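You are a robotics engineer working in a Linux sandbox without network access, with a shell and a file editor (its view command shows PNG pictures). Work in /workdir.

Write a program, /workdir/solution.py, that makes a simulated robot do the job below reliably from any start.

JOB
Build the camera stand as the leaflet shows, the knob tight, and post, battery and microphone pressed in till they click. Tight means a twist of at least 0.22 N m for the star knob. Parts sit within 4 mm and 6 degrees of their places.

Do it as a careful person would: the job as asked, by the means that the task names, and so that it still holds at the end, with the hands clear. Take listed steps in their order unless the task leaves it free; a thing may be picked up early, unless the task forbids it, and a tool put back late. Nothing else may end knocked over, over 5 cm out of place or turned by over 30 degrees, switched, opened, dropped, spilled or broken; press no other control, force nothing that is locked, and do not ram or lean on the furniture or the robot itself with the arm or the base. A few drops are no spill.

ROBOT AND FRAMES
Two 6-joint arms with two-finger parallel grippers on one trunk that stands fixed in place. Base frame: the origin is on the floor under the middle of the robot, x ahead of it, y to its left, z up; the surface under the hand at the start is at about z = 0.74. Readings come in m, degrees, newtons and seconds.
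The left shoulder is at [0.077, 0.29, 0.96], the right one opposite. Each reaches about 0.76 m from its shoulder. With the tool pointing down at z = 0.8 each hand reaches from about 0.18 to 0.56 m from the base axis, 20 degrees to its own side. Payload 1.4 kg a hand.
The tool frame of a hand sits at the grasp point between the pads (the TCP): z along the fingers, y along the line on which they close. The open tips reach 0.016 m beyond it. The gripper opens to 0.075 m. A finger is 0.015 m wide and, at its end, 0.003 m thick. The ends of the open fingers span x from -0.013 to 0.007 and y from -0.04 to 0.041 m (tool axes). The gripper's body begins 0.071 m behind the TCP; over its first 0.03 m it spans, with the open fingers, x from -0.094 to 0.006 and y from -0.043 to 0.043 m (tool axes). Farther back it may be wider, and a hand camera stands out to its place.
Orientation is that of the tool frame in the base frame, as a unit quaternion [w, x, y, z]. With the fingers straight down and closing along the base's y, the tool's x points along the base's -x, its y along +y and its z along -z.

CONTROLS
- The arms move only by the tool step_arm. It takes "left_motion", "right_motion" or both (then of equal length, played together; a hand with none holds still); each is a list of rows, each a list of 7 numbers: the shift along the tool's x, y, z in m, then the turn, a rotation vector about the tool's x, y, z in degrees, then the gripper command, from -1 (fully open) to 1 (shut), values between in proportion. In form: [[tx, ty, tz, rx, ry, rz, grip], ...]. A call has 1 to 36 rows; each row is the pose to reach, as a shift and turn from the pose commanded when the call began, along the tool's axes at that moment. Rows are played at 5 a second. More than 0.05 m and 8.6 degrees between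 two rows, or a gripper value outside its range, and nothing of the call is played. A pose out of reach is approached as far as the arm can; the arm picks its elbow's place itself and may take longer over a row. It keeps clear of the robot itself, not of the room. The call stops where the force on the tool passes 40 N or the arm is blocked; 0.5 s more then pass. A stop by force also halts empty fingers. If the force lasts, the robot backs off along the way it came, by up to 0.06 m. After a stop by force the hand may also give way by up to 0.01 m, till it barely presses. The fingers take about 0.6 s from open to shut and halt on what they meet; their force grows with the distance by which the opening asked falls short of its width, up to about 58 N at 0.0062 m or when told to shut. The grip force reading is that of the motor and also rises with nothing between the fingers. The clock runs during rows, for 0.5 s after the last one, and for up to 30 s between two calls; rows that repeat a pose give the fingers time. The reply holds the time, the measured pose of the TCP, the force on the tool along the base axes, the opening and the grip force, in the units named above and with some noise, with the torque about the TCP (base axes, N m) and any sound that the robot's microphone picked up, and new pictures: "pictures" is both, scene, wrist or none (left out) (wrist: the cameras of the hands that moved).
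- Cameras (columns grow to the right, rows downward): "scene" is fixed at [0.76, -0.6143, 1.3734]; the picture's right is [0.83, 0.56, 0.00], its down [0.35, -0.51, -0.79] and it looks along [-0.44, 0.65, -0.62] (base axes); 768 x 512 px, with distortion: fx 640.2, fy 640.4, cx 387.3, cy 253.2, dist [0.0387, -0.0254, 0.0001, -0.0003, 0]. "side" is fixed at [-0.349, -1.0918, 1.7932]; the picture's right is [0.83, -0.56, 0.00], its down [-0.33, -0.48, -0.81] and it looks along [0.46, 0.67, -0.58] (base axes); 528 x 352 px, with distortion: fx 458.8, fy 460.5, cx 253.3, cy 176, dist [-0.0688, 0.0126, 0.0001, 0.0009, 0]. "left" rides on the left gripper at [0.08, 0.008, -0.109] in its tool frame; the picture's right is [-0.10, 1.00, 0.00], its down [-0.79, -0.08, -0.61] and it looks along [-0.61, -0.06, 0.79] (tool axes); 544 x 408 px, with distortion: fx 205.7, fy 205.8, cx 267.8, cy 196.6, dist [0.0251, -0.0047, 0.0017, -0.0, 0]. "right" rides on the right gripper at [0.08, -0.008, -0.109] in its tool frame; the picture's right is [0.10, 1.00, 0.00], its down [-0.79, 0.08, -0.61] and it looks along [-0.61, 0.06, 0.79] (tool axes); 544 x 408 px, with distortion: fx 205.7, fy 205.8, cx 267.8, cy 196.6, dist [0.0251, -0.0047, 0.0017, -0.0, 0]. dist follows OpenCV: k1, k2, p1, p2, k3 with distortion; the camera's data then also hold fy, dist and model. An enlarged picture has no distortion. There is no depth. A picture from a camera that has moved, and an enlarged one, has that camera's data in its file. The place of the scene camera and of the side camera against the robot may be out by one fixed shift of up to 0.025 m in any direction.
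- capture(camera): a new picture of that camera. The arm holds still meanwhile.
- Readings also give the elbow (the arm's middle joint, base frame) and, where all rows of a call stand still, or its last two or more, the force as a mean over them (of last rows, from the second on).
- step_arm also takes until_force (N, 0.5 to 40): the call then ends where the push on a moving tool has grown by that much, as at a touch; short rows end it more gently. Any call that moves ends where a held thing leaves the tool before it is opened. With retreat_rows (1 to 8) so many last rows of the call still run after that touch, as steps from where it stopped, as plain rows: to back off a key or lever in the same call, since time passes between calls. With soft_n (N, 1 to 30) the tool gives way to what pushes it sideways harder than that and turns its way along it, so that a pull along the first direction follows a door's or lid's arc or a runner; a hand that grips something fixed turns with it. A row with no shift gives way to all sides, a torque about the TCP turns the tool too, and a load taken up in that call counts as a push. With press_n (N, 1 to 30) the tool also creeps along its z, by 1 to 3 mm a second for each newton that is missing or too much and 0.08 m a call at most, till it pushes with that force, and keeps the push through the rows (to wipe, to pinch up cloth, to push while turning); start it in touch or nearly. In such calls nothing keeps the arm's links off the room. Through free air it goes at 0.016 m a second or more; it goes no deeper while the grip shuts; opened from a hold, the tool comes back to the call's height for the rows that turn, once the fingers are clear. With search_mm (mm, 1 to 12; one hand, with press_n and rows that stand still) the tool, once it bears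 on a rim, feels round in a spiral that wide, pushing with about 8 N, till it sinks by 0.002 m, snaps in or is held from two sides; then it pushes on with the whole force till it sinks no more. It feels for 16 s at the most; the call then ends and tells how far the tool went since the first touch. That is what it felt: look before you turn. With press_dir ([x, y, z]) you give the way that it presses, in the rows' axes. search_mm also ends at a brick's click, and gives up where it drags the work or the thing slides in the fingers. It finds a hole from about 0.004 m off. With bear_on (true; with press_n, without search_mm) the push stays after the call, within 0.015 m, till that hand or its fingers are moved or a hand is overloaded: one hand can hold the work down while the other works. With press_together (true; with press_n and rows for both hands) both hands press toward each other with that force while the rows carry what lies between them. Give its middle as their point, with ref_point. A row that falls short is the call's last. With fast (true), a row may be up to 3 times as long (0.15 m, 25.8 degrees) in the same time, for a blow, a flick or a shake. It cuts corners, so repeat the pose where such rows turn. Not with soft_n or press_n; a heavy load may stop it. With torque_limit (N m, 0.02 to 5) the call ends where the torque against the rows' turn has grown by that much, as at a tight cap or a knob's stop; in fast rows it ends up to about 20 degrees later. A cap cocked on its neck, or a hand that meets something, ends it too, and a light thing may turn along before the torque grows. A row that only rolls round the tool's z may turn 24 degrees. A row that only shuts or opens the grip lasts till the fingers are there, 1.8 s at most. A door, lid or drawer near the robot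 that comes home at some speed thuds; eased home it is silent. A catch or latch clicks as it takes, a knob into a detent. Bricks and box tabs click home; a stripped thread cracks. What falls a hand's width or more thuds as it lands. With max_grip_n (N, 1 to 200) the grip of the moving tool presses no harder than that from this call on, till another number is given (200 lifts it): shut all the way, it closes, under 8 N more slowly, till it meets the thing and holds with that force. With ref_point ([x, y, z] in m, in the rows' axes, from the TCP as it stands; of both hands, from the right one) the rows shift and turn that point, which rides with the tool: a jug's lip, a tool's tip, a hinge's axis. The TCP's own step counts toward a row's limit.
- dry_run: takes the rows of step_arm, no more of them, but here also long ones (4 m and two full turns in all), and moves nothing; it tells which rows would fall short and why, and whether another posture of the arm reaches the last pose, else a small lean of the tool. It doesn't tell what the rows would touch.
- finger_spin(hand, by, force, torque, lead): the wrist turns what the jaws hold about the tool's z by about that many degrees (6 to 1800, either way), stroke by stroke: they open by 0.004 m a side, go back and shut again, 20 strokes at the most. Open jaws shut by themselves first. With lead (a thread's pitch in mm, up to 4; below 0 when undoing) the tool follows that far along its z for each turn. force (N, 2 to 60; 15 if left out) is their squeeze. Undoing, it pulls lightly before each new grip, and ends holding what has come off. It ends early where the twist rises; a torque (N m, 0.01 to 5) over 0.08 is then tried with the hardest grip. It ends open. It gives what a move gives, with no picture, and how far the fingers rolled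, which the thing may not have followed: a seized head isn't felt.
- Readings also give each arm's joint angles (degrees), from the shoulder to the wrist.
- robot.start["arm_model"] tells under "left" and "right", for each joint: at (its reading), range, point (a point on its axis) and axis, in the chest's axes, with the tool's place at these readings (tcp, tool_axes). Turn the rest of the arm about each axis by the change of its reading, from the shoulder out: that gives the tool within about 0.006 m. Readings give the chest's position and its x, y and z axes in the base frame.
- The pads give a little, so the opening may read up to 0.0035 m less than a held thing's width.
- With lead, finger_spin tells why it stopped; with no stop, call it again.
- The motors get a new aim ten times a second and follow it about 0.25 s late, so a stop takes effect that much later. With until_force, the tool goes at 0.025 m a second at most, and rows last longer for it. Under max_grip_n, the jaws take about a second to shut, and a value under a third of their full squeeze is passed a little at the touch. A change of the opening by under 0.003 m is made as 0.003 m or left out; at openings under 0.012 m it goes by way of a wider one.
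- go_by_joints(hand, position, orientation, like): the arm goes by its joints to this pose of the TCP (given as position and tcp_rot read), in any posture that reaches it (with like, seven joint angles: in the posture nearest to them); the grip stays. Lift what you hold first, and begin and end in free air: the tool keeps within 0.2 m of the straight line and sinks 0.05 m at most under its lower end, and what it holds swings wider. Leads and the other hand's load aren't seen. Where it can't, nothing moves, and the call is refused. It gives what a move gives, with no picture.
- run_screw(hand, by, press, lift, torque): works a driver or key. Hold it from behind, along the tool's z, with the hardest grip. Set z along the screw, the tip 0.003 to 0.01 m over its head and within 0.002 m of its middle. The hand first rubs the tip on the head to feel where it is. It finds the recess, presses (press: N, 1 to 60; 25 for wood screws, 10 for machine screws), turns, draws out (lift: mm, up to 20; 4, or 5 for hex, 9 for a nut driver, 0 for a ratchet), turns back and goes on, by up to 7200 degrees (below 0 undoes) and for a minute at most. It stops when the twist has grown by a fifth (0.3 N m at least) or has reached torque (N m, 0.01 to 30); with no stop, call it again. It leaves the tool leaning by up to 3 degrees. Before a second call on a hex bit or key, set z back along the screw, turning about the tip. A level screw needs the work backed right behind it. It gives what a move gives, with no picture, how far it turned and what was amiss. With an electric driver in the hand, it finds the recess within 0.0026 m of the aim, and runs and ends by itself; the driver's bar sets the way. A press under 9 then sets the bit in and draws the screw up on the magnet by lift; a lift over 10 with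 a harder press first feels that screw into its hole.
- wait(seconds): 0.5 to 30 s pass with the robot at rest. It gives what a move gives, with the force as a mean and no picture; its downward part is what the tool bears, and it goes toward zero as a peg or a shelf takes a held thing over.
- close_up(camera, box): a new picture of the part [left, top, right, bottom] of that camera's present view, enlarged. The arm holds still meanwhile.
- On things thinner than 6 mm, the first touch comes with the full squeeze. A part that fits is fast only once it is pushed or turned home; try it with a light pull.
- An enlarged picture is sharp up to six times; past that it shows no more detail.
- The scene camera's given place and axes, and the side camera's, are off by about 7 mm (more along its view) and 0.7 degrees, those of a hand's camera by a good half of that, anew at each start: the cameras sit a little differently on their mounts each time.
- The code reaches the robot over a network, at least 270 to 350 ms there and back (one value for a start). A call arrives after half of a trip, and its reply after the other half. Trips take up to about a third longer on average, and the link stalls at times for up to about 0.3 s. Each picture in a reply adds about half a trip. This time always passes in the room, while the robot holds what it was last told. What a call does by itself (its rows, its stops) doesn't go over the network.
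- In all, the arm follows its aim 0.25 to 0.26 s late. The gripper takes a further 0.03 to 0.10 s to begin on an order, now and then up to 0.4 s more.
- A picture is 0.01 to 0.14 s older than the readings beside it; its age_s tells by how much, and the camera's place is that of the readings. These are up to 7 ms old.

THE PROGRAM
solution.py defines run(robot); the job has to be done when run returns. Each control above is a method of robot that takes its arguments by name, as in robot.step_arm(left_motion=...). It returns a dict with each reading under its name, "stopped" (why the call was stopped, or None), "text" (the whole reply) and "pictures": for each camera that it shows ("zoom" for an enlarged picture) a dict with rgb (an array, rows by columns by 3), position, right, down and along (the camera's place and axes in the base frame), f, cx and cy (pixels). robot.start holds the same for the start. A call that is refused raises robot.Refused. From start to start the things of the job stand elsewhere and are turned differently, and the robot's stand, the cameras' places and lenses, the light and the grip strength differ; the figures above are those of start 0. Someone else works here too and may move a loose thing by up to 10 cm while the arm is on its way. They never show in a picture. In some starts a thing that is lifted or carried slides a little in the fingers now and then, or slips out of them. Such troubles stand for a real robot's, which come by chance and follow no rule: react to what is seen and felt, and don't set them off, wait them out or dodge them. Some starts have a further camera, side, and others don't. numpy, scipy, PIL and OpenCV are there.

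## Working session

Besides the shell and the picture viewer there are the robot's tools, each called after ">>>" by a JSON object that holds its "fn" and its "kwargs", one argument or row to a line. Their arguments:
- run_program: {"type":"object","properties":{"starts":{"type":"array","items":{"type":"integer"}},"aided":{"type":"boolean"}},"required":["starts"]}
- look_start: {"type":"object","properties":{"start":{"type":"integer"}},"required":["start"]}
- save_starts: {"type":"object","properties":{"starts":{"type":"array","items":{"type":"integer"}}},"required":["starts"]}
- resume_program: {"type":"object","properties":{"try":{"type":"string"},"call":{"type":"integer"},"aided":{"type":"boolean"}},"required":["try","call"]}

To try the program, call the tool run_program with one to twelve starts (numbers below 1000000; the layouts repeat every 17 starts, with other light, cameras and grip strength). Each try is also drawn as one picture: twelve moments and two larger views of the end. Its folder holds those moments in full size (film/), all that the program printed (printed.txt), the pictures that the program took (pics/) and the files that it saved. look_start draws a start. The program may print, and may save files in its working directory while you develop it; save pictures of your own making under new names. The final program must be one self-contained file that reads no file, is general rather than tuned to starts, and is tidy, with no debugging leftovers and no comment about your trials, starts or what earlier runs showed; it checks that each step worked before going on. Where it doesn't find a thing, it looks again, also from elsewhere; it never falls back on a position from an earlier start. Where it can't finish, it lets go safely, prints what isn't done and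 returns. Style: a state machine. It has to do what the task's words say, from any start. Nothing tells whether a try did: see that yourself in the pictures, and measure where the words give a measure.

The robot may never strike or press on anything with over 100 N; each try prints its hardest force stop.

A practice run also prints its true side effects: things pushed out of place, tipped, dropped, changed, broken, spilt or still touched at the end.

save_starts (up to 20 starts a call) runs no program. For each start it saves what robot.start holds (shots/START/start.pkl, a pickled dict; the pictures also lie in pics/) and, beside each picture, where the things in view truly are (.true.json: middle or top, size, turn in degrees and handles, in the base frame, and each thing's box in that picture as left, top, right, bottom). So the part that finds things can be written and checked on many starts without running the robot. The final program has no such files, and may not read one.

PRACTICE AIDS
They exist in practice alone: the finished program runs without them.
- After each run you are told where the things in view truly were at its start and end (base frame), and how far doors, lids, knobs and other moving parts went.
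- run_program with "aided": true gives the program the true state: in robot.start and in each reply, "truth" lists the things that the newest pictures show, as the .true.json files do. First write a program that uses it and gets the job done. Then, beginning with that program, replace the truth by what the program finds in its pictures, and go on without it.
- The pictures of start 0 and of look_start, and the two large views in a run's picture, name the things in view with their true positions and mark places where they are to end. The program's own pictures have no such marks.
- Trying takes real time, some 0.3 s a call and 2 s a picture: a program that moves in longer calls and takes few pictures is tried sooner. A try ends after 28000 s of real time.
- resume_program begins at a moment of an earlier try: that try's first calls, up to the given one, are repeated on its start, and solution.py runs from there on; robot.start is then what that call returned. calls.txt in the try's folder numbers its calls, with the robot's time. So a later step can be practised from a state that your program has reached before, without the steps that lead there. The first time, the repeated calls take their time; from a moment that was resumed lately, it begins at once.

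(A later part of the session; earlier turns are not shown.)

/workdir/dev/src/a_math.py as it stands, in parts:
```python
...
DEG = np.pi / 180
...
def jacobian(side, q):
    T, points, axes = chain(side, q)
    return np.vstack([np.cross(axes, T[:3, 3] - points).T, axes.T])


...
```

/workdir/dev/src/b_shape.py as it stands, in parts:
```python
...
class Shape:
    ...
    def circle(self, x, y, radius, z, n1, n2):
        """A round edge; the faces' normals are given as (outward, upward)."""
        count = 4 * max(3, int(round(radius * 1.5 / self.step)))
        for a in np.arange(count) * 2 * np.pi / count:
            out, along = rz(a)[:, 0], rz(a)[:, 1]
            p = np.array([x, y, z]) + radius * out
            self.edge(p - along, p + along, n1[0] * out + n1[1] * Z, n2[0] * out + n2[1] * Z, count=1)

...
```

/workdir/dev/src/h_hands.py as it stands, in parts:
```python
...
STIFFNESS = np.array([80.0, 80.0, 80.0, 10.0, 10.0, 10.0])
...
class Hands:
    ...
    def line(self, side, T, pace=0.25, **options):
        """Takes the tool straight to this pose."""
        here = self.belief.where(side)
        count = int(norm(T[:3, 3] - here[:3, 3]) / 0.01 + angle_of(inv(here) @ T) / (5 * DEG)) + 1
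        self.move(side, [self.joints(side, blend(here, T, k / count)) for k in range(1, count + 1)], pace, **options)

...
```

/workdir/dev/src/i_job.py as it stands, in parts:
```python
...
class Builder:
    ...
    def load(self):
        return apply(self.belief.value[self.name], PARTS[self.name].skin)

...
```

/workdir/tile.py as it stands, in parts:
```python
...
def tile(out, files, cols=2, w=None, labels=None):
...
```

```bash
cd /workdir/runs; grep -v " mv " 010_start0/log.txt | cut -c1-200 | head -150; tail -1 010_start0/log.txt
```

```text
0 == survey None
0 fingers left 0.72
0 fingers right 0.81
0 guesses scene plate [(0.45, [438.0, -72.0]), (0.3, [442.0, -85.0]), (0.25, [442.0, -112.0]), (0.24, [375.0, -342.0])]
0   fit 1 scene plate OK  s0.64 n815 seen1.00 sur1.1 tint0.73 c0.00 [-12.1   6.4  -3.7] [ 0.1 -0.1 -4.2] judge
0   fit 1 scene plate BAD s0.35 n832 seen1.00 sur1.4 tint0.64 c0.00 [-15.6  17.7  -3.1] [ 0.3 -0.2  0.4] judge
0   fit 2 scene plate OK  s0.69 n815 seen1.00 sur0.5 tint0.68 c0.00 [ 1.4 -1.9 -2. ] [ 0.1 -0.3 -0. ] judge
0   fit 1 scene plate OK  s0.60 n815 seen1.00 sur0.6 tint0.74 c0.00 [-0.1  0.1 -0.1] [-0.  0. -0.] 
0   fit 3 right plate OK  s0.63 n711 seen0.92 sur0.8 tint0.78 c0.00 [ -8.9 -11.9  -0.7] [-0.1 -0.6  0. ] 
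0   fit 4 left plate OK  s0.56 n736 seen0.88 sur1.3 tint0.84 c0.00 [-12.5 -24.4   3.5] [-1.5 -1.  -3.2] 
0   fit 5 side plate OK  s0.54 n805 seen1.00 sur0.6 tint0.91 c0.00 [ 7.7 15.5 -1.8] [ 0.  -0.1  0.2] 
0 guesses scene block [(0.23, [320.0, -455.0]), (0.2, [427.0, -407.0]), (0.18, [387.0, -385.0]), (0.17, [371.0, -407.0])]
0   fit 1 scene block BAD s0.13 n201 seen0.67 sur1.4 tint0.61 c0.00 [-0.3 -6.   1.4] [-0.2  0.1 -3.7] judge
0   fit 1 scene block BAD s0.24 n141 seen0.44 sur2.0 tint0.98 c0.00 [10.3 -5.  -0.1] [ 0.  -0.   7.8] judge
0   fit 1 scene block BAD s0.12 n231 seen0.77 sur1.4 tint0.73 c0.00 [10.5 -2.5 -0.1] [-0. -0. -0.] judge
0   fit 1 scene block BAD s0.10 n243 seen0.81 sur2.0 tint0.70 c0.00 [ 4.5  8.1 -0.1] [-0.   0.  -9.3] judge
0   fit 6 scene block BAD s0.14 n204 seen0.68 sur1.3 tint0.62 c0.00 [ 0.1 -5.3  0.8] [-0.2  0.  -5.4] judge
0   fit 7 scene block BAD s0.16 n145 seen0.46 sur2.0 tint0.99 c0.00 [10.7 -5.1  0. ] [0.  0.  7.6] judge
0 guesses left block [(0.33, [510.0, 194.0]), (0.25, [489.0, 188.0]), (0.2, [453.0, 167.0]), (0.19, [534.0, 209.0])]
0   fit 4 left block OK  s0.46 n258 seen0.82 sur1.5 tint0.95 c0.00 [2.1 9.1 0.4] [0.1 0.  3. ] judge
0   fit 4 left block BAD s0.34 n271 seen0.85 sur3.5 tint0.95 c0.00 [22.7 12.7  1.8] [ 0.2 -0.5 -5.8] judge
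0   fit 4 left block BAD s0.21 n318 seen1.00 sur0.8 tint0.82 c0.00 [-2.5  2.  -1.5] [-0.2  0.2 -0.1] judge
0   fit 8 left block OK  s0.61 n256 seen0.81 sur0.8 tint0.94 c0.00 [1.2 1.2 1.2] [ 0.1 -0.5  0.1] judge
0   fit 1 scene block OK  s0.59 n314 seen1.00 sur0.9 tint0.94 c0.00 [-1.6 -0.  -0.7] [-0.1  0.1  0.3] 
0   fit 3 right block OK  s0.57 n314 seen1.00 sur0.6 tint0.96 c0.00 [ 0.8 -0.7  0.2] [-0.1 -0.4 -0.2] 
0   fit 4 left block BAD s0.40 n256 seen0.81 sur0.6 tint0.93 c0.00 [-0.1 -0.1 -0. ] [0. 0. 0.] 
0   fit 5 side block OK  s0.50 n182 seen0.58 sur0.8 tint1.00 c0.00 [ 0.2  1.4 -3.4] [-0.3 -0.1  0.2] 
12   fit 9 scene plate OK  s0.63 n815 seen1.00 sur0.7 tint0.72 c0.00 [-0.2  0.1 -0.1] [-0. -0. -0.] 
12   fit 9 scene block OK  s0.60 n314 seen1.00 sur0.2 tint0.95 c0.00 [-0.  -0.2  0.1] [-0. -0.  0.] 
12   fit 10 right plate OK  s0.62 n808 seen1.00 sur0.7 tint0.84 c0.00 [ 3.6 -0.7  1.4] [-0.  -0.4 -0.1] 
12   fit 10 right block OK  s0.64 n312 seen1.00 sur0.3 tint0.93 c0.00 [-0.6 -0.   0.1] [-0.   0.1  0. ] 
12   fit 11 left plate OK  s0.55 n823 seen1.00 sur1.2 tint0.86 c0.00 [ 3.5  1.2 -3.8] [ 0.3 -0.1  0.4] 
12   fit 11 left block OK  s0.46 n318 seen1.00 sur0.7 tint0.89 c0.00 [-1.2  1.4  0.9] [0.  0.1 0.2] 
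12   fit 12 side plate OK  s0.54 n805 seen1.00 sur0.2 tint0.98 c0.00 [ 1.   1.4 -1.2] [-0.  0.  0.] 
12   fit 12 side block OK  s0.64 n62 seen0.20 sur0.2 tint1.00 c0.00 [-0.4 -0.6  0.8] [ 0. -0. -0.] 
12 fingers left 0.82
12 fingers right 0.89
12   fit 13 scene post OK  s0.59 n330 seen0.85 sur0.8 tint0.91 c0.00 [ 0.7 -0.3  0.8] [ 0.5 -0.1  1.2] 
12 guesses scene lamp [(0.72, [482.0, -132.0]), (0.65, [472.0, -53.0]), (0.59, [622.0, 20.0]), (0.57, [551.0, -186.0])]
12   fit 9 scene lamp BAD s0.36 n558 seen0.96 sur0.8 tint0.75 c0.00 [0.4 3.5 0.1] [ 0.1  0.  -2.7] judge
12   fit 9 scene lamp BAD s0.39 n543 seen0.94 sur2.6 tint0.75 c0.00 [-0.3 -7.9  0.1] [ 0.1 -0.  13.5] judge
12   fit 9 scene lamp OK  s0.58 n577 seen1.00 sur0.7 tint0.89 c0.00 [0.5 3.  0.1] [ 0.1 -0.  -0.6] judge
12   fit 9 scene lamp BAD s0.33 n582 seen1.00 sur0.9 tint0.95 c0.00 [-2.3  2.2  0.1] [ 0.1  0.  -3.9] judge
12   fit 14 scene lamp OK  s0.57 n577 seen1.00 sur1.5 tint0.90 c0.00 [ 0.8 -0.9  0.9] [ 0.4 -0.1 -0.2] judge
12 guesses scene spacer [(0.46, [381.0, 211.0]), (0.29, [396.0, 184.0]), (0.1, [369.0, 229.0]), (0.1, [396.0, 226.0])]
12   fit 9 scene spacer OK  s0.59 n200 seen1.00 sur0.7 tint0.99 c0.00 [ 1.  -0.8 -0.1] [ 0.  -0.   3.8] judge
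12   fit 9 scene spacer BAD s0.57 n200 seen1.00 sur5.4 tint0.99 c0.00 [-13.2  24.8   0.3] [ 0.1  0.  15.3] judge
12   fit 15 scene spacer OK  s0.84 n200 seen1.00 sur0.5 tint0.99 c0.00 [ 0.8 -0.6 -0. ] [ 0.1 -0.   1. ] judge
12 guesses scene arm [(0.51, [269.0, -12.0]), (0.28, [291.0, 77.0]), (0.21, [288.0, 212.0]), (0.2, [167.0, 105.0])]
12   fit 9 scene arm OK  s0.61 n613 seen1.00 sur0.6 tint0.98 c0.00 [ 2.8 -1.9 -0.1] [ 0.  -0.   0.5] judge
12   fit 16 scene arm OK  s0.76 n611 seen1.00 sur0.9 tint1.00 c0.00 [ 0.3 -0.5 -0.3] [-0.2 -0.1  0.4] judge
12 guesses scene knob [(0.4, [432.0, 82.0]), (0.2, [447.0, 64.0]), (0.12, [291.0, -35.0]), (0.1, [720.0, -59.0])]
12   fit 9 scene knob OK  s0.57 n144 seen1.00 sur0.9 tint0.98 c0.00 [ 3.3 -3.3 -0.1] [-0.  -0.   1.7] judge
12   fit 17 scene knob OK  s0.72 n141 seen1.00 sur0.8 tint0.99 c0.00 [ 1.1 -1.  -0.3] [0.1 0.  3.6] judge
12 guesses scene camera [(0.69, [363.0, -287.0]), (0.47, [426.0, -221.0]), (0.44, [447.0, -311.0]), (0.41, [630.0, -47.0])]
12   fit 9 scene camera OK  s0.60 n438 seen1.00 sur0.6 tint0.98 c0.00 [ 0.8 -1.9  0.1] [-0.   0.   2.9] judge
12   fit 9 scene camera BAD s0.16 n436 seen1.00 sur1.7 tint0.81 c0.00 [-10.3   1.    0. ] [-0.  -0.   4.7] judge
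12   fit 9 scene camera BAD s0.17 n451 seen1.00 sur0.8 tint0.63 c0.00 [ 1.9 -1.8 -0.1] [ 0.  -0.   4.1] judge
12   fit 18 scene camera OK  s0.55 n435 seen1.00 sur0.6 tint0.98 c0.00 [ 0.7 -0.4  0.3] [0.1 0.1 0.4] judge
12 mark camera 1 0.79 0.5
12 guesses scene battery [(0.64, [591.0, -188.0]), (0.28, [765.0, -32.0]), (0.26, [786.0, -35.0]), (0.26, [585.0, -209.0])]
12   fit 9 scene battery OK  s0.74 n177 seen1.00 sur0.5 tint0.92 c0.00 [-1.  -2.3  0.1] [-0.  -0.1 -0.3] judge
12   fit 19 scene battery OK  s0.74 n177 seen1.00 sur1.1 tint0.99 c0.00 [ 0.7 -0.6  0.8] [ 0.1 -0.  -0.1] judge
12 mark battery 1 0.99 0.8
12 guesses scene microphone [(0.2, [287.0, 207.0]), (0.16, [510.0, 169.0]), (0.16, [393.0, -191.0]), (0.14, [478.0, -186.0])]
12   fit 9 scene microphone OK  s0.47 n175 seen0.98 sur0.5 tint0.72 c1.00 [-2.7  2.1  0. ] [-0.   0.   0.7] judge
12   fit 9 scene microphone BAD s0.43 n88 seen0.46 sur1.7 tint0.35 c0.00 [2.1 8.2 0.1] [ 0.  -0.   2.5] judge
12   fit 9 scene microphone BAD s0.31 n121 seen0.70 sur1.7 tint0.99 c0.00 [-1.4  8.7  0. ] [ 0.   0.  -7.5] judge
12   fit 9 scene microphone BAD s0.21 n139 seen0.70 sur1.7 tint1.00 c0.00 [-2.1  8.9  0. ] [ 0.  -0.   0.1] judge
12   fit 20 scene microphone OK  s0.70 n173 seen0.98 sur0.4 tint0.72 c1.00 [0.4 0.6 0.1] [ 0.1 -0.  -1.1] judge
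12 belief plate [409.0, -83.0, 760.0] -85 block [508.0, 204.0, 757.0] -58 post [536.0, 220.0, 838.0] -57 lamp [596.0, -42.0, 750.0] -113 spacer [382.0, 210.0, 754.0] 43 arm [276.0, 50.0, 750.0] 87 kno
12 == next_step None
12 == choose post
12 plan post 0 False ('left', 0.18, np.float64(0.016), [-0.0, -3.0, 128.0], 'skew', 0, 'tilt', 8, None)
12 plan post 0 False ('left', 0.18, np.float64(0.016), [-0.0, -3.0, 128.0], 'skew', 0, 'tilt', 8, None)
12 == approach post
29   fit 21 left block OK  s0.68 n159 seen0.67 sur0.9 tint1.00 c0.00 [-1.2  1.7 -2.7] [0.2 0.1 0.1] 
29   fit 22 left post OK  s0.66 n261 seen0.90 sur1.2 tint0.69 c0.00 [-0.7  0.8  0.1] [-0.4 -0.3 -0.7] 
29   fit 23 scene post OK  s0.68 n228 seen0.59 sur0.5 tint0.79 c0.00 [ 0.1 -0.2  0.2] [0.1 0.  0.2] 
32   fit 24 left post OK  s0.63 n301 seen0.91 sur1.1 tint0.68 c0.00 [-0.6 -0.2  0.8] [-0.  -0.1 -0.4] 
32   fit 25 scene post OK  s0.70 n205 seen0.53 sur0.5 tint0.80 c0.00 [ 0.  -0.2  0.1] [0.  0.  0.2] 
36   fit 26 left post OK  s0.67 n274 seen0.83 sur2.2 tint0.71 c0.00 [-0.5 -1.6 -0.3] [-0.   0.  -0.3] 
36 pick miss [-0.73 -0.21  0.52] [ 0.08 -0.01 -0.13]
36 == grasp post
38 grasped 0.0155 0.016
40   fit 27 left post OK  s0.67 n183 seen0.55 sur0.7 tint0.71 c0.00 [-0.7  0.   0.6] [ 0.3 -0.  -0.8] 
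40   fit 28 scene post OK  s0.70 n227 seen0.59 sur0.9 tint1.00 c0.00 [ 0.1 -0.2 -0.7] [0.1 0.2 0.8] 
40 == carry post
40 plan post 0 False ('left', 0.09, np.float64(0.016), [0.0, -2.0, 127.0], 'skew', 0, 'tilt', 7, None)
46 == insert post
46   fit 29 left plate OK  s0.62 n627 seen0.80 sur0.9 tint0.74 c0.00 [ 0.   1.4 -1.1] [0.1 0.1 0.2] 
46   fit 29 left block OK  s0.69 n314 seen1.00 sur1.3 tint1.00 c0.00 [ 0.2 -0.5 -1.7] [-0.2  0.1 -0. ] 
46   fit 30 left post OK  s0.62 n183 seen0.55 sur1.2 tint0.87 c0.00 [-0.4 -0.1  0.6] [-0.  -0.1 -0.3] 
46   fit 30 left plate OK  s0.67 n557 seen0.71 sur1.2 tint0.69 c0.00 [0.1 0.2 0.3] [-0.1  0.   0.1] 
46   fit 31 scene post OK  s0.73 n230 seen0.60 sur1.5 tint0.87 c0.00 [ 0.7 -0.1 -0.2] [-0.   0.1 -0.6] 
46   fit 31 scene plate OK  s0.65 n289 seen0.35 sur0.9 tint0.93 c0.00 [-0.1  0.2 -0.4] [ 0.  -0.  -0.1] 
46   fit 32 right post OK  s0.68 n227 seen0.59 sur2.0 tint1.00 c0.00 [-1.4  0.7  1.7] [-0.1 -0.2 -0.1] 
46   fit 32 right plate OK  s0.60 n384 seen0.48 sur1.4 tint0.75 c0.00 [ 0.3  0.9 -0.5] [ 0.2 -0.   0. ] 
46 misplaced [ 0.12  0.1  34.61] [-0.33  0.19 -0.08] sigma [0.18 0.15 0.23] [0.13 0.11 0.32]
50 lowered 34.0 [-1.19 -0.36 32.72] [-0.09  0.09 -0.07] [ 1.1  -0.41 -2.21]
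50   fit 33 left post OK  s0.60 n183 seen0.55 sur0.7 tint0.86 c0.00 [-0.1 -0.   0.2] [ 0.  -0.1 -0.1] 
50   fit 33 left plate OK  s0.63 n565 seen0.73 sur1.0 tint0.68 c0.00 [ 0.7 -0.1  0.4] [-0.1 -0.1  0.1] 
50   fit 34 scene post OK  s0.75 n228 seen0.59 sur0.9 tint0.91 c0.00 [ 0.  -0.2  0.2] [-0.   0.  -0.3] 
50   fit 34 scene plate OK  s0.64 n293 seen0.36 sur0.4 tint0.95 c0.00 [-0.1  0.1 -0.2] [ 0. -0. -0.] 
50   fit 35 right post OK  s0.68 n225 seen0.59 sur0.5 tint1.00 c0.00 [-0.2 -0.2  0.2] [ 0. -0.  0.] 
50   fit 35 right plate OK  s0.61 n366 seen0.45 sur0.5 tint0.81 c0.00 [ 0.   0.1 -0. ] [ 0.1 -0.   0. ] 
50 misplaced [-1.24 -1.   32.56] [-0.19  0.14 -0.34] sigma [0.16 0.13 0.2 ] [0.11 0.11 0.26]
54 lowered 32.5 [ 0.19 -0.83 32.71] [-0.17 -0.09  0.15] [ 0.23 -0.08 -1.98]
54   fit 36 left post OK  s0.74 n96 seen0.29 sur1.3 tint1.00 c0.00 [-0.3  0.1  0.2] [-0.  -0.1 -0.2] 
54   fit 36 left plate OK  s0.68 n180 seen0.23 sur1.2 tint0.99 c0.00 [-0.   0.2  0.3] [-0.  -0.1 -0.1] 
54   shifted post post
54   fit 37 scene post OK  s0.80 n137 seen0.36 sur0.9 tint0.87 c0.00 [ 0.9 -0.3  1. ] [-0.1 -0.2 -0.3] 
54   fit 37 scene plate OK  s0.58 n319 seen0.39 sur1.1 tint0.92 c0.00 [-0.1  0.2 -0.3] [ 0. -0. -0.] 
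54   shifted post post
54   fit 38 right post OK  s0.72 n139 seen0.36 sur1.7 tint1.00 c0.00 [-1.5 -0.9  2.7] [-0.6  0.7  0.4] 
54   fit 38 right plate OK  s0.56 n271 seen0.33 sur1.6 tint0.95 c0.00 [0.  0.4 0.2] [ 0.1 -0.1  0. ] 
54 misplaced [ 1.96 -2.16 35.27] [-0.71 -0.77  0.15] sigma [0.74 0.74 0.82] [0.4  0.35 0.29]
58 lowered 31.5 [-0.81  0.39 31.73] [-0.07  0.17 -0.09] [ 0.41  0.52 -1.32]
60 lowered 31.0 [-0.9  -0.58 31.66] [-0.24  0.17 -0.  ] [-1.8   2.03 -2.47]
60   fit 39 left post OK  s0.89 n96 seen0.29 sur1.7 tint0.99 c0.00 [ 0.2  0.5 -1.3] [ 0.7 -0.7 -0.2] 
60   fit 39 left plate OK  s0.68 n186 seen0.24 sur1.2 tint0.98 c0.00 [0.1 0.4 0.3] [ 0.  -0.1 -0. ] 
60   fit 40 scene post OK  s0.80 n143 seen0.37 sur2.5 tint0.89 c0.00 [ 0.8 -0.1 -0.2] [ 0.   0.1 -0. ] 
60   fit 40 scene plate OK  s0.60 n305 seen0.37 sur0.7 tint0.95 c0.00 [-0.1  0.1 -0.2] [ 0. -0. -0.] 
60   shifted post post
60   fit 41 right post OK  s0.65 n145 seen0.38 sur1.3 tint1.00 c0.00 [-0.9 -0.6  1.2] [-0.2  0.2  0.3] 
60   fit 41 right plate OK  s0.56 n269 seen0.33 sur1.1 tint0.95 c0.00 [-0.2  0.2 -0.2] [ 0. -0.  0.] 
60 misplaced [-1.47  0.34 30.52] [0.14 0.5  0.15] sigma [0.6  0.62 0.72] [0.35 0.29 0.28]
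64 lowered 30.5 [-0.66  0.04 29.7 ] [ 0.17  0.23 -0.26] [ 2.71 -2.81 -1.45]
66 lowered 30.0 [ 1.52 -0.89 30.83] [-0.05 -0.14  0.  ] [ 0.27 -0.09 -1.5 ]
68 lowered 30.0 [-0.4  -1.5  30.11] [-0.16  0.15  0.05] [ 1.88 -2.21 -1.14]
71 lowered 20.0 [ 0.83 -0.15 20.74] [-0.08 -0.09  0.12] [ 0.77 -1.23 -1.33]
71   fit 42 left post OK  s0.91 n78 seen0.24 sur1.4 tint0.99 c0.00 [-0.1  0.2 -0.3] [ 0.2 -0.2 -0.2] 
71   fit 42 left plate OK  s0.64 n162 seen0.21 sur1.4 tint0.99 c0.00 [ 0.9 -0.1  1. ] [-0.1 -0.1  0. ] 
71   shifted post post
71   fit 43 scene post OK  s0.80 n107 seen0.28 sur1.0 tint0.95 c0.00 [ 1.3 -0.2  0.2] [-0.1 -0.2 -0.3] 
71   fit 43 scene plate OK  s0.59 n303 seen0.37 sur0.5 tint0.91 c0.00 [-0.1  0.1 -0.2] [ 0. -0. -0.] 
71   shifted post post
71   fit 44 right post OK  s0.69 n116 seen0.30 sur2.0 tint1.00 c0.00 [-1.6 -1.  -0.2] [-0.8  1.   0.5] 
71   fit 44 right plate OK  s0.48 n244 seen0.30 sur1.0 tint0.95 c0.00 [-0.3  0.3 -0.1] [0. 0. 0.] 
71 misplaced [ 2.07 -1.58 19.32] [-0.68 -0.64  0.11] sigma [0.76 0.76 5.67] [0.4  0.37 0.29]
71 == slide_home post
76 lowered -3.0 [ 0.71 -0.51  2.04] [-0.22 -0.38  0.03] [ 2.9  -2.47  3.24]
76   fit 45 left post OK  s0.91 n59 seen0.18 sur2.4 tint0.96 c0.00 [-0.1  0.5  0.3] [ 0.8 -0.7 -0.3] 
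76   fit 45 left plate OK  s0.66 n156 seen0.20 sur1.9 tint0.99 c0.00 [1.2 0.9 0.1] [ 0.  -0.1  0. ] 
76   fit 46 scene post OK  s0.81 n91 seen0.24 sur2.9 tint0.87 c0.00 [ 1.  -0.1 -0.2] [ 0. -0. -0.] 
76   fit 46 scene plate OK  s0.57 n319 seen0.39 sur0.8 tint0.93 c0.00 [-0.1  0.1 -0.1] [ 0. -0.  0.] 
76   shifted post post
76   fit 47 right post OK  s0.66 n100 seen0.26 sur1.5 tint0.90 c0.00 [-0.7 -0.6  0.7] [-0.3 -0.   0.3] 
76   fit 47 right plate OK  s0.49 n259 seen0.32 sur1.0 tint0.94 c0.00 [0.1 0.2 0.1] [ 0. -0. -0.] 
76 misplaced [ 0.57 -0.11  1.75] [0.42 0.02 0.1 ] sigma [0.63 0.67 0.73] [0.37 0.31 0.28]
628 cpu 88 real 974
```

```bash
cd /workdir/runs; awk '$1>=76' 010_start0/log.txt | grep -v " fit \|  mv .*w[0-9.]*$\|shifted\|belief\|mark\| plan " | cut -c1-170 | head -190
```

```text
76 lowered -3.0 [ 0.71 -0.51  2.04] [-0.22 -0.38  0.03] [ 2.9  -2.47  3.24]
76 misplaced [ 0.57 -0.11  1.75] [0.42 0.02 0.1 ] sigma [0.63 0.67 0.73] [0.37 0.31 0.28]
81 push 5 [ 0.63 -0.78  1.28] [-0.81  1.74  1.71]
83 push 10 [-0.21 -1.48  0.09] [ 0.17 -0.13  7.48]
85 push 15 [-0.26 -1.64 -0.65] [ 0.83 -0.95 13.25]
88     mv l 7 [396.6  -8.3 874.3] lead [-0.02  5.67  3.1   0.33  1.28 -0.04] F [ 0.1  0.3 17.3] w15.5 heard: snap
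88 push 20 [-0.6  -1.63 -2.54] [ 0.13  0.29 17.28]
90 push 25 [-1.81 -3.13 -4.37] [ 1.05 -0.73 22.78]
92 push 30 [-3.12 -4.1  -6.4 ] [-0.88  0.42 26.87]
92 misplaced [-0.51  0.23 -5.03] [0.04 0.42 0.06] sigma [0.18 0.16 0.72] [0.14 0.13 0.21]
92 == release post
101 seated post [0.73 0.85 1.05] [ 0.15 -0.13 -0.59]
101 == next_step post
101 == choose lamp
101 == approach lamp
117 pick miss [ 0.31 -0.32 -0.43] [-0.05  0.27  0.05]
117 == grasp lamp
119 grasped 0.0288 0.03
121 == carry lamp
128 == insert lamp
128 misplaced [-1.71 -2.01 84.32] [-0.15  0.11  0.48] sigma [0.37 0.41 0.29] [0.25 0.15 0.34]
133 lowered 86.0 [ 0.04 -0.63 86.16] [ 0.    0.21 -0.19] [-1.54  2.17 -1.27]
133 misplaced [-0.4  -0.21 85.91] [ 0.14  0.19 -0.08] sigma [0.18 0.16 0.16] [0.17 0.11 0.26]
138 lowered 70.5 [-0.13 -0.56 70.54] [-0.06  0.08 -0.07] [ 0.31 -0.95 -0.28]
138 misplaced [ 0.19 -0.68 70.78] [-1.   -0.31  0.1 ] sigma [0.14 0.11 0.17] [0.21 0.12 0.23]
143 lowered 69.5 [-1.45  1.59 69.86] [ 0.06 -0.22 -0.  ] [ 1.75 -2.44 -0.44]
145 lowered 69.0 [-0.1  -0.47 66.63] [-0.42  0.1   0.21] [-1.57  2.84 -1.67]
145 misplaced [-0.23 -0.48 66.64] [-0.36  0.09  0.18] sigma [0.19 0.11 0.19] [0.16 0.11 0.21]
150 lowered 68.5 [-0.9  -0.06 69.1 ] [-0.1   0.14  0.09] [ 1.78 -2.15 -0.51]
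152 lowered 68.0 [-0.19  0.35 66.49] [ 0.02 -0.04  0.07] [-0.38  0.81 -1.55]
154 lowered 68.0 [ 0.36  0.32 69.98] [0.19 0.03 0.03] [ 1.01 -1.3  -0.42]
156 lowered 58.0 [ 0.26  0.14 57.05] [ 0.14 -0.04 -0.  ] [ 0.67 -0.81  0.33]
156 misplaced [ 0.37 -0.27 56.33] [ 0.04  0.02 -0.07] sigma [0.1 0.1 0.1] [0.14 0.1  0.18]
156 == slide_home lamp
164 lowered -3.0 [-0.16  1.38 -0.16] [ 0.31  0.03 -0.05] [-0.29 -0.76  2.82]
164 misplaced [ 0.12 -0.03  0.23] [ 0.24  0.12 -0.26] sigma [0.18 0.1  0.17] [0.14 0.12 0.2 ]
168 push 4 [ 0.26 -1.14 -0.46] [-0.65  0.68  2.71]
168 misplaced [ 0.55 -0.7   0.12] [ 0.19  0.02 -0.4 ] sigma [0.23 0.15 0.21] [0.14 0.12 0.19]
168 == release lamp
176 seated lamp [ 0.05 -0.42  0.66] [-1.13  2.    1.24]
176 == next_step lamp
176 == choose spacer
176 == approach spacer
190 pick miss [-1.79  0.82  0.05] [ 0.07 -0.   -0.36]
192 pick miss [ 0.1   0.01 -0.55] [ 0.07  0.08 -0.06]
192 == grasp spacer
194 grasped 0.0273 0.028
196 == carry spacer
202 == insert spacer
202 misplaced [-0.52 -1.36 70.6 ] [ 0.17  0.63 -0.41] sigma [0.18 0.32 0.22] [0.21 0.22 0.27]
206 lowered 66.0 [ 2.08 -0.79 66.42] [ 0.11 -0.24 -0.25] [ 1.93 -2.54  0.85]
206 misplaced [ 2.06 -1.04 66.76] [ 0.09 -0.02  0.04] sigma [0.11 0.14 0.11] [0.19 0.19 0.56]
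211 lowered 50.5 [-0.4   0.89 50.3 ] [ 0.12  0.06 -0.  ] [ 2.81 -2.75  0.78]
211 misplaced [-0.32  0.72 50.49] [ 0.19 -0.   -0.78] sigma [0.1  0.13 0.14] [0.17 0.17 0.3 ]
215 lowered 49.5 [-1.23 -0.26 48.24] [-0.12  0.24  0.11] [ 0.    0.26 -0.57]
217 lowered 49.0 [-0.64  0.35 48.7 ] [0.02 0.11 0.01] [ 0.07 -0.33 -0.14]
217 misplaced [-0.72  0.3  48.85] [ 0.05  0.09 -0.  ] sigma [0.1  0.13 0.16] [0.16 0.16 0.26]
221 lowered 48.5 [-0.73  0.15 46.7 ] [-0.01  0.08  0.1 ] [ 0.48 -0.41 -0.3 ]
224 lowered 48.0 [-0.13  0.53 47.96] [ 0.12 -0.03  0.07] [-0.09  0.   -0.4 ]
226 lowered 48.0 [-0.03  0.52 48.05] [ 0.13 -0.04  0.07] [ 0.03  0.28 -0.74]
228 lowered 38.0 [-0.08  0.1  40.07] [ 0.21 -0.29  0.06] [ 1.5  -1.09  0.75]
228 misplaced [-0.08  0.13 40.17] [ 0.24 -0.31  0.02] sigma [0.1  0.13 0.18] [0.16 0.16 0.24]
228 == slide_home spacer
234 lowered -3.0 [-0.15  0.16  0.55] [ 0.03 -0.02  0.19] [-2.57  2.83  1.09]
234 misplaced [-0.16 -0.18  1.1 ] [-0.01  0.25  0.05] sigma [0.09 0.16 0.13] [0.27 0.22 0.28]
238 push 4 [-0.2  -0.71  0.74] [-0.21  0.2   2.59]
238 misplaced [-0.18 -0.22  0.93] [ 0.05  0.16 -0.15] sigma [0.09 0.16 0.13] [0.22 0.19 0.25]
238 == release spacer
246 seated spacer [-0.26  0.02  1.35] [ 0.22  2.25 -0.  ]
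246 == next_step spacer
246 == choose arm
246 == approach arm
262 pick miss [-0.54 -0.32 -0.3 ] [-0.05  0.08  0.19]
262 == grasp arm
264 grasped 0.0294 0.03
266 == carry arm
280 == set_down arm
291 == choose arm
291 == approach arm
308 pick miss [ 0.61 -1.07  0.11] [ 0.29  0.06 -0.12]
308 == grasp arm
310 grasped 0.0296 0.03
312 == carry arm
319 == insert arm
319 misplaced [-4.53 -0.3  39.65] [-0.35  1.06  0.13] sigma [0.39 0.24 0.26] [0.26 0.18 0.27]
324 lowered 38.0 [ 0.91 -0.83 38.45] [ 0.03 -0.14  0.02] [ 0.29 -0.17 -0.79]
324 misplaced [ 1.32 -1.3  38.23] [-0.07 -0.11 -0.13] sigma [0.21 0.18 0.15] [0.18 0.1  0.16]
330 lowered 22.5 [ 0.22 -1.12 23.61] [ 0.14 -0.02 -0.08] [-1.85  1.58 -2.01]
330 misplaced [ 1.15 -1.12 23.84] [ 0.3  -0.12 -0.1 ] sigma [0.19 0.14 0.14] [0.14 0.1  0.15]
334 lowered 21.5 [ 0.23 -1.26 19.42] [-0.2   0.15 -0.19] [-0.63 -0.18 -0.66]
336 lowered 21.0 [ 0.04 -0.93 22.59] [-0.13  0.09 -0.14] [-2.21  1.59 -2.2 ]
336 misplaced [-0.16 -0.55 22.78] [-0.05  0.12 -0.07] sigma [0.21 0.15 0.16] [0.12 0.09 0.15]
340 lowered 20.5 [-0.32 -0.28 18.96] [-0.03  0.22 -0.05] [ 1.31 -1.39  0.  ]
342 lowered 20.0 [-0.76 -0.68 19.19] [-0.12  0.32 -0.05] [-0.12  0.15 -1.41]
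344 lowered 20.0 [ 0.03 -0.33 19.38] [ 0.01  0.05 -0.07] [ 2.68 -2.65 -0.13]
346 lowered 10.0 [-0.42  0.17 10.8 ] [ 0.02  0.16 -0.01] [ 0.45 -0.52 -0.55]
346 misplaced [-0.23 -0.15 10.72] [ 0.    0.18 -0.04] sigma [0.26 0.17 0.19] [0.12 0.1  0.15]
346 == slide_home arm
351 lowered -3.0 [0.12 0.4  1.24] [ 0.35 -0.21  0.06] [ 1.82 -1.58  2.07]
351 misplaced [-0.14  0.12  1.37] [ 0.32 -0.15  0.04] sigma [0.27 0.17 0.2 ] [0.12 0.1  0.15]
355 push 4 [-0.49 -0.35  0.32] [-0.84  0.37  2.27]
355 misplaced [-1.02 -0.08  0.77] [0.22 0.06 0.24] sigma [0.21 0.11 0.2 ] [0.19 0.13 0.16]
355 == release arm
363 seated arm [-1.7  -0.17  0.6 ] [-0.16  2.37  0.31]
363 == next_step arm
363 == choose knob
363 == approach knob
377 pick miss [-1.29 -0.05  1.  ] [-0.03 -0.27 -0.07]
380 pick miss [ 0.59 -0.43  0.76] [ 0.01 -0.02 -0.01]
380 == grasp knob
382 grasped 0.038 0.033
384 == carry knob
392 == insert knob
392 misplaced [-1.29 -1.   21.12] [-0.84  0.58  0.94] sigma [0.38 0.47 0.22] [0.23 0.23 0.33]
398 lowered 18.0 [ 0.09 -0.3  18.91] [ 0.08 -0.14 -0.09] [ 1.92 -1.59  0.42]
398 misplaced [ 0.21 -0.31 18.73] [-0.06 -0.07  0.11] sigma [0.38 0.49 0.23] [0.19 0.19 0.3 ]
401 lowered 16.5 [ 0.19 -0.29 18.14] [-0.08 -0.04  0.02] [-0.81  0.96 -0.36]
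401 misplaced [ 0.16 -0.36 18.26] [-0.13 -0.02  0.15] sigma [0.38 0.49 0.24] [0.17 0.17 0.28]
405 lowered 15.5 [ 0.36 -0.26 15.74] [-0.13 -0.05 -0.07] [ 1.88 -2.    0.66]
407 lowered 15.0 [-0.36 -0.46 14.61] [-0.17  0.12 -0.04] [-1.01  0.7  -1.05]
407 misplaced [-0.07 -0.57 14.53] [-0.19  0.11  0.02] sigma [0.37 0.52 0.25] [0.17 0.16 0.27]
410 lowered 14.5 [-0.58 -0.09 13.66] [0.03 0.16 0.07] [ 2.48 -2.41  1.21]
412 lowered 14.0 [-0.15  0.33 12.64] [0.1  0.09 0.07] [ 0.33 -0.25 -0.33]
414 lowered 14.0 [-0.43  0.03 13.35] [0.05 0.13 0.06] [-0.66  0.93 -1.27]
417 lowered 4.0 [ 0.26 -0.02  7.88] [ 0.12 -0.2  -0.09] [ 3.62 -2.76  3.14]
417 misplaced [-0.4   0.96  7.85] [ 0.2  -0.16  0.15] sigma [0.37 0.56 0.28] [0.17 0.16 0.27]
417 == slide_home knob
421 lowered -3.0 [-1.    2.03  7.41] [ 0.97 -0.44 -0.19] [-0.51 -0.06  3.39]
421 misplaced [-0.48  0.96  7.86] [-0.3  -0.04  0.15] sigma [0.37 0.56 0.29] [0.23 0.23 0.32]
425 push 4 [-1.16  1.3   7.63] [-1.22  0.95  2.44]
425 misplaced [-0.69  0.98  7.73] [-0.05  0.2   0.05] sigma [0.37 0.57 0.29] [0.19 0.19 0.29]
425 == tighten knob
425 == release knob
433 seated knob [-0.36  0.86  7.74] [-0.09  0.39  1.01]
433 == next_step knob
433 == choose camera
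438 == approach camera
450 pick miss [0.5  0.99 0.88] [-0.13  0.04  0.27]
450 == grasp camera
452 grasped 0.0556 0.056
454 == carry camera
462 == insert camera
462 misplaced [ 1.61 -1.03 42.35] [-0.04 -0.22 -0.23] sigma [0.2  0.14 0.13] [0.21 0.16 0.15]
467 lowered 43.0 [ 0.77 -0.79 42.12] [-0.17 -0.18 -0.16] [-0.82 -0.94 -2.07]
467 misplaced [ 0.84 -0.94 41.83] [-0.19 -0.18 -0.25] sigma [0.17 0.12 0.12] [0.17 0.13 0.12]
473 lowered 19.5 [ 0.57  0.02 19.45] [ 0.4   0.04 -0.12] [ 2.75  1.06 -0.87]
473 misplaced [ 1.56 -0.42 18.92] [-0.26 -0.2   0.03] sigma [0.3  0.25 0.16] [0.26 0.26 0.18]
477 lowered 18.5 [ 0.34 -0.84 18.08] [-0.15 -0.15  0.01] [ 1.59  0.39 -1.54]
479 lowered 18.0 [ 0.38 -0.91 17.89] [-0.11 -0.13  0.11] [-0.29 -0.33 -2.73]
479 misplaced [ 0.36 -1.15 18.28] [-0.21 -0.1   0.08] sigma [0.3  0.24 0.15] [0.24 0.25 0.18]
484 lowered 17.5 [ 0.04 -0.52 18.16] [-0.08 -0.04 -0.01] [ 0.45  0.26 -1.36]
486 lowered 17.0 [ 0.02 -0.01 17.74] [ 0.01 -0.03  0.1 ] [ 0.55  0.27 -1.54]
488 lowered 7.0 [-0.01  0.86  6.78] [ 0.11  0.03 -0.01] [ 1.47  0.53 -1.16]
488 misplaced [-0.   -0.74  8.34] [-0.23 -0.07  0.13] sigma [0.17 0.23 0.15] [0.22 0.15 0.15]
488 == slide_home camera
493 lowered -3.0 [ 0.07 -0.59  1.88] [-0.03  0.03  0.04] [2.27 0.69 1.23]
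493 misplaced [ 0.2  -0.66  2.36] [ 0.03 -0.07  0.01] sigma [0.15 0.2  0.17] [0.17 0.13 0.13]
498 push 4 [ 0.68 -0.78  1.88] [-0.1  -0.12  1.65]
498 misplaced [ 0.5  -0.46  2.22] [ 0.2  -0.18 -0.03] sigma [0.14 0.18 0.18] [0.15 0.12 0.11]
498 == release camera
506 seated camera [ 0.23 -0.88  3.19] [ 0.09  0.08 -0.01]
506 == next_step camera
506 == choose battery
506 == approach battery
522 pick miss [-1.17  0.15  0.02] [ 0.13 -0.11  0.26]
522 == grasp battery
524 grasped 0.0 0.042
526 == carry battery
533 == insert battery
533 misplaced [-6.15 -1.77 18.33] [ 0.28 -0.2   0.31] sigma [0.59 1.78 1.56] [2.51 1.11 1.47]
538 lowered 13.0 [-1.13 -0.68 12.8 ] [-0.07  0.04  0.34] [-0.51  0.3   0.05]
538 misplaced [-1.12 -0.38 13.21] [0.02 0.14 0.35] sigma [0.59 1.78 1.56] [2.51 1.1  1.47]
543 lowered 11.5 [-0.72 -0.56 12.02] [-0.1   0.03  0.21] [0.76 0.52 0.7 ]
543 misplaced [-0.8  -0.63 11.96] [-0.11  0.05  0.23] sigma [0.59 1.78 1.56] [2.51 1.1  1.47]
548 lowered 10.5 [-0.46 -1.09  8.07] [-0.23  0.04  0.12] [1.22 0.65 0.56]
550 lowered 10.0 [-0.41  0.81 12.11] [ 0.11  0.16 -0.  ] [-1.23 -0.02 -1.07]
550 misplaced [-0.72  0.51 11.94] [-0.04  0.11  0.18] sigma [0.59 1.78 1.56] [2.51 1.1  1.47]
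555 lowered 9.5 [-0.7   0.54 11.23] [-0.02  0.12  0.18] [0.89 0.28 0.47]
557 lowered 9.0 [1.02 0.48 7.69] [ 0.11 -0.24 -0.18] [1.69 0.84 1.16]
559 lowered 9.0 [0.5  0.51 9.58] [ 0.12 -0.1  -0.24] [-1.49 -1.04 -0.97]
562 lowered 0.0 [ 1.04  0.6  -1.08] [ 0.15 -0.19 -0.04] [1.13 0.46 1.07]
562 misplaced [  1.38   3.61 -13.76] [-10.9   -0.48   0.39] sigma [0.55 0.35 0.53] [0.59 0.9  0.47]
562 == slide_home battery
570 lowered -3.0 [-0.47  0.15 -1.38] [ 0.34  0.25 -0.18] [ 1.22 -0.02  0.78]
570 misplaced [ -0.25   7.01 -13.71] [13.11  0.47 -0.35] sigma [0.91 0.71 0.64] [0.29 0.56 0.52]
575 push 5 [  3.26  -0.58 -21.96] [-0.21 -0.17  2.07]
577 push 10 [  3.8   -2.36 -23.69] [0.7  0.34 9.09]
580 push 15 [  5.62  -7.55 -29.64] [ 0.91  0.1  13.47]
582 push 20 [  6.1  -9.9 -32.8] [ 0.85 -0.08 18.78]
584 push 25 [  6.12 -11.87 -37.78] [ 1.89  0.72 22.91]
```

```bash
cd /workdir; mkdir -p view; python3 tile.py view/v.png 3 520 runs/010_start0/ov/{030,031,036,037,038,044}.jpg; cat tile.py
```

```text
import sys
from PIL import Image, ImageDraw
def tile(out, files, cols=2, w=None, labels=None):
    ims=[Image.open(f).convert('RGB') if isinstance(f,str) else Image.fromarray(f) for f in files]
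    if w: ims=[im.resize((w,int(im.height*w/im.width)),Image.LANCZOS) for im in ims]
    cw=max(i.width for i in ims); ch=max(i.height for i in ims)
    rows=(len(ims)+cols-1)//cols
    W=Image.new('RGB',(cw*cols,ch*rows))
    for k,im in enumerate(ims):
        lab=labels[k] if labels else (files[k].split('/')[-1] if isinstance(files[k],str) else str(k))
        ImageDraw.Draw(im).text((3,3),lab,fill=(255,255,0))
        W.paste(im,((k%cols)*cw,(k//cols)*ch))
    W.save(out)
if __name__=='__main__':
    tile(sys.argv[1],sys.argv[4:],int(sys.argv[2]),int(sys.argv[3]) or None)
```

View /workdir/view/v.png

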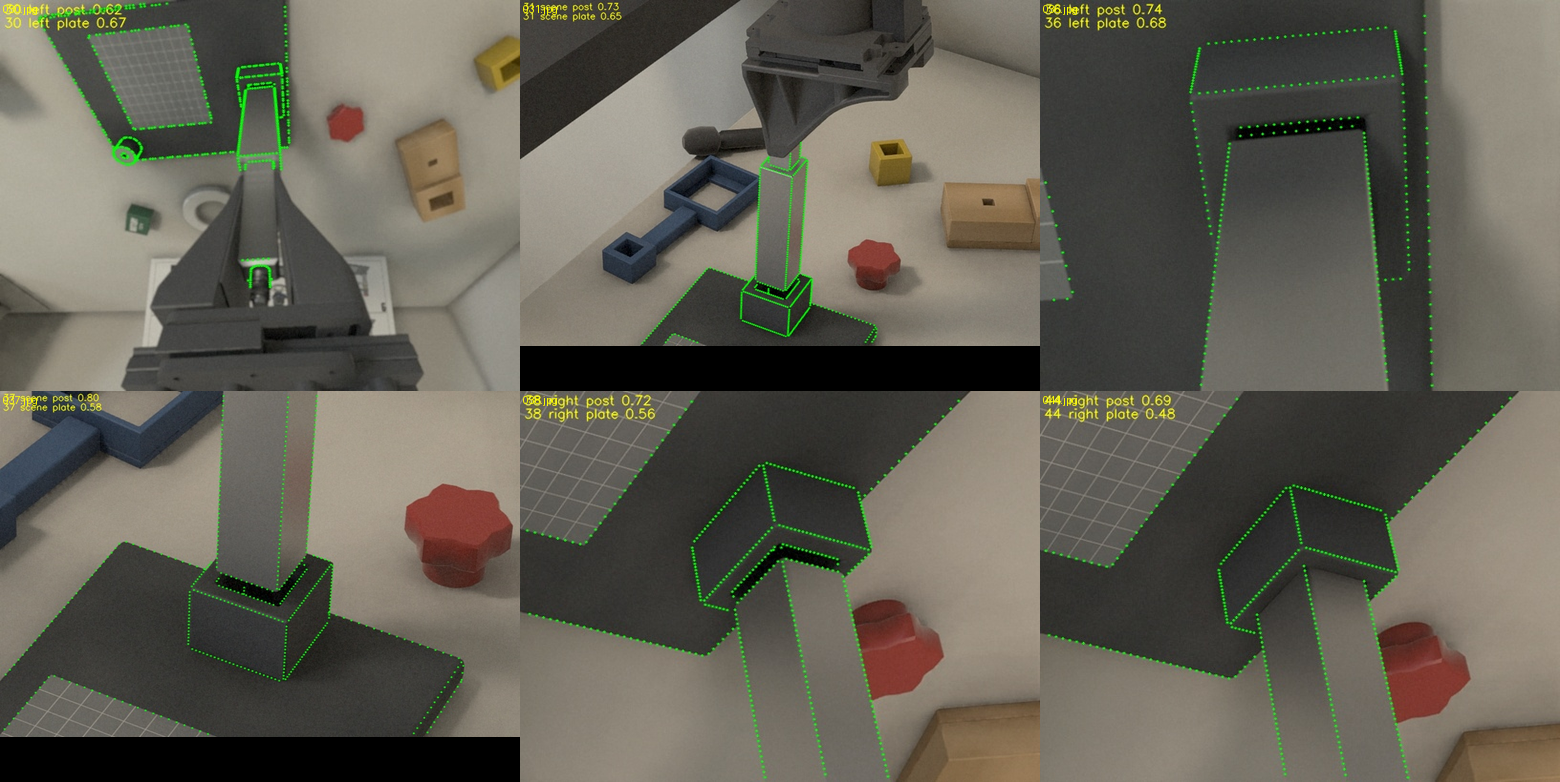

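```bash
cd /workdir/dev; cat > m1.py <<'E'
from base import *
M=pickle.load(open(sys.argv[1],'rb'));ims=[]
def scatter(x,y,c,lim,label,w=390,h=300):
    im=np.full((h,w,3),255,np.uint8)
    for g in np.arange(-3,3.1,.5):
        col=(0,0,0) if g==0 else (220,220,220)
        cv2.line(im,(int(w/2+g/lim[0]*w/2),0),(int(w/2+g/lim[0]*w/2),h),col);cv2.line(im,(0,int(h/2-g/lim[1]*h/2)),(w,int(h/2-g/lim[1]*h/2)),col)
    for a,b,k in zip(x,y,c): cv2.circle(im,(int(w/2+np.clip(a/lim[0],-.98,.98)*w/2),int(h/2-b/lim[1]*h/2)),2,k,-1)
    cv2.putText(im,label,(30,14),0,.5,(200,0,0));return im
for j in range(6):
    x,y,c=[],[],[]
    for t,side,before,q,aim,n,mass,lean,state in M:
        if state in('slide_home','release','grasp','set_down') or t>520: continue
        ld=jacobian(side,q).T@np.r_[0,0,9.81*mass,0,0,0]/STIFFNESS
        x.append((q-before)[j]/DEG);y.append((aim-q-ld)[j]/DEG);c.append((255,0,0) if side=='left' else (0,0,255))
    ims.append(scatter(x,y,c,(1.5,1),f'J{j+1} lead vs dq'))
tile('/workdir/view/v.png',ims,3)
E
python3 m1.py ../runs/010_start0/moves.pkl; grep " mv " ../runs/010_start0/log.txt | awk '$1>125 && $1<160' | cut -c1-150
```

```text
128     mv l 20 [390.8  -6.  969.9] lead [ 0.05  0.14 -0.61 -0.32  0.17  0.34] F [-0.6  1.6 -1.4] w28.8
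133     mv l 6 [391.3  -8.5 972. ] lead [-0.07 -0.01 -0.32 -0.75 -0.15 -0.17] F [-1.5  2.2 -1.3] w28.8
138     mv l 10 [390.8  -8.7 956.5] lead [-0.08 -0.02  0.23 -1.1  -0.08  0.22] F [ 0.3 -1.  -0.3] w28.8
143     mv l 7 [392.3  -7.5 955.4] lead [ 0.22 -0.55 -0.23 -0.51  0.58  0.26] F [ 1.8 -2.4 -0.4] w28.8
145     mv l 6 [390.6  -9.2 952.3] lead [ 0.24 -0.06 -0.36 -0.56  0.4   0.18] F [-1.6  2.8 -1.7] w28.8
150     mv l 6 [390.9  -8.5 954.8] lead [ 0.09 -0.88  0.16 -0.97  0.24 -0.11] F [ 1.8 -2.2 -0.5] w28.8
152     mv l 6 [391.3  -9.  952.2] lead [ 0.1  -0.38 -0.14 -0.4   0.14  0.05] F [-0.4  0.8 -1.6] w28.8
154     mv l 6 [391.2  -9.6 955.6] lead [-0.02 -0.4  -0.14 -0.64 -0.05  0.04] F [ 1.  -1.3 -0.4] w28.8
156     mv l 9 [391.   -9.5 942.7] lead [ 0.01  0.06 -0.09 -0.59 -0.11  0.06] F [ 0.7 -0.8  0.3] w28.8
```

View /workdir/view/v.png

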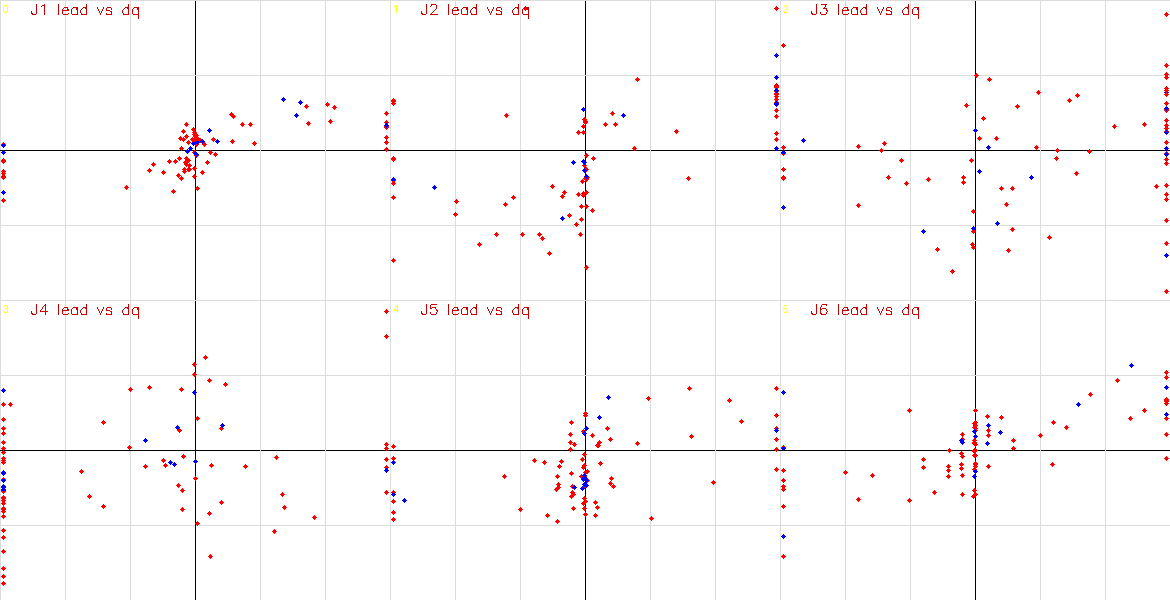

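```bash
cd /workdir; grep "fit.*knob\|fit.*battery" runs/010_start0/log.txt | awk '($1>376 && $1<393) || ($1>505 && $1<527)' | cut -c1-130;  grep "fit.*knob" runs/010_start0/log.txt | awk '$1==384{print $3}' | head -2
```

```text
377   fit 166 left knob OK  s0.74 n127 seen1.00 sur0.7 tint0.96 c0.00 [-0.4 -0.2 -0.1] [-0.   0.1 -0. ] 
380   fit 167 left knob OK  s0.71 n128 seen1.00 sur1.4 tint0.96 c0.00 [ 0.2 -0.   0.4] [-0. -0. -0.] 
384   fit 168 left knob OK  s0.63 n126 seen0.97 sur1.0 tint0.91 c0.00 [-0.1  0.2  1.1] [1.8 2.  0.4] 
384   fit 169 scene knob OK  s0.59 n106 seen0.74 sur0.8 tint0.83 c0.00 [ 1.  -0.9 -0. ] [-3.  -3.1 -0.1] 
392   fit 171 left knob OK  s0.59 n111 seen0.87 sur1.9 tint0.93 c0.00 [-0.6  0.2 -0.7] [0.3 0.7 0.7] 
392   fit 172 scene knob OK  s0.62 n100 seen0.68 sur1.6 tint0.84 c0.00 [-0.4 -0.1  0. ] [0.4 0.3 0.4] 
392   fit 173 right knob OK  s0.59 n77 seen0.52 sur1.0 tint0.99 c0.00 [-0.2  0.1 -0.3] [0.1 0.4 0. ] 
514   fit 227 right battery BAD s0.07 n145 seen1.00 sur2.8 tint0.06 c0.00 [2.9 2.7 3.3] [ 0.  -0.7  0.2] 
514   fit 228 scene battery BAD s0.05 n143 seen0.81 sur0.1 tint0.06 c0.00 [ 0.  0. -0.] [ 0.  0. -0.] 
518   fit 229 right battery BAD s0.09 n145 seen1.00 sur1.6 tint0.06 c0.00 [2.8 0.4 2.6] [ 0.  -0.5  0.1] 
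518   fit 230 scene battery BAD s0.05 n93 seen0.53 sur0.2 tint0.05 c0.00 [ 0.  0. -0.] [-0.  0.  0.] 
522   fit 231 right battery BAD s0.11 n145 seen1.00 sur2.0 tint0.08 c0.00 [ 0.2 -1.6  2.7] [-0.1 -0.2  0. ] 
526   fit 232 right battery BAD s0.19 n102 seen0.70 sur3.2 tint0.08 c0.00 [0.  3.6 2.9] [ 0.2  0.8 -1.8] 
526   fit 233 scene battery BAD s0.16 n50 seen0.28 sur4.1 tint1.00 c0.00 [3.6 8.8 6.1] [ 4.3 -0.8 -2.5] 
168
169
```

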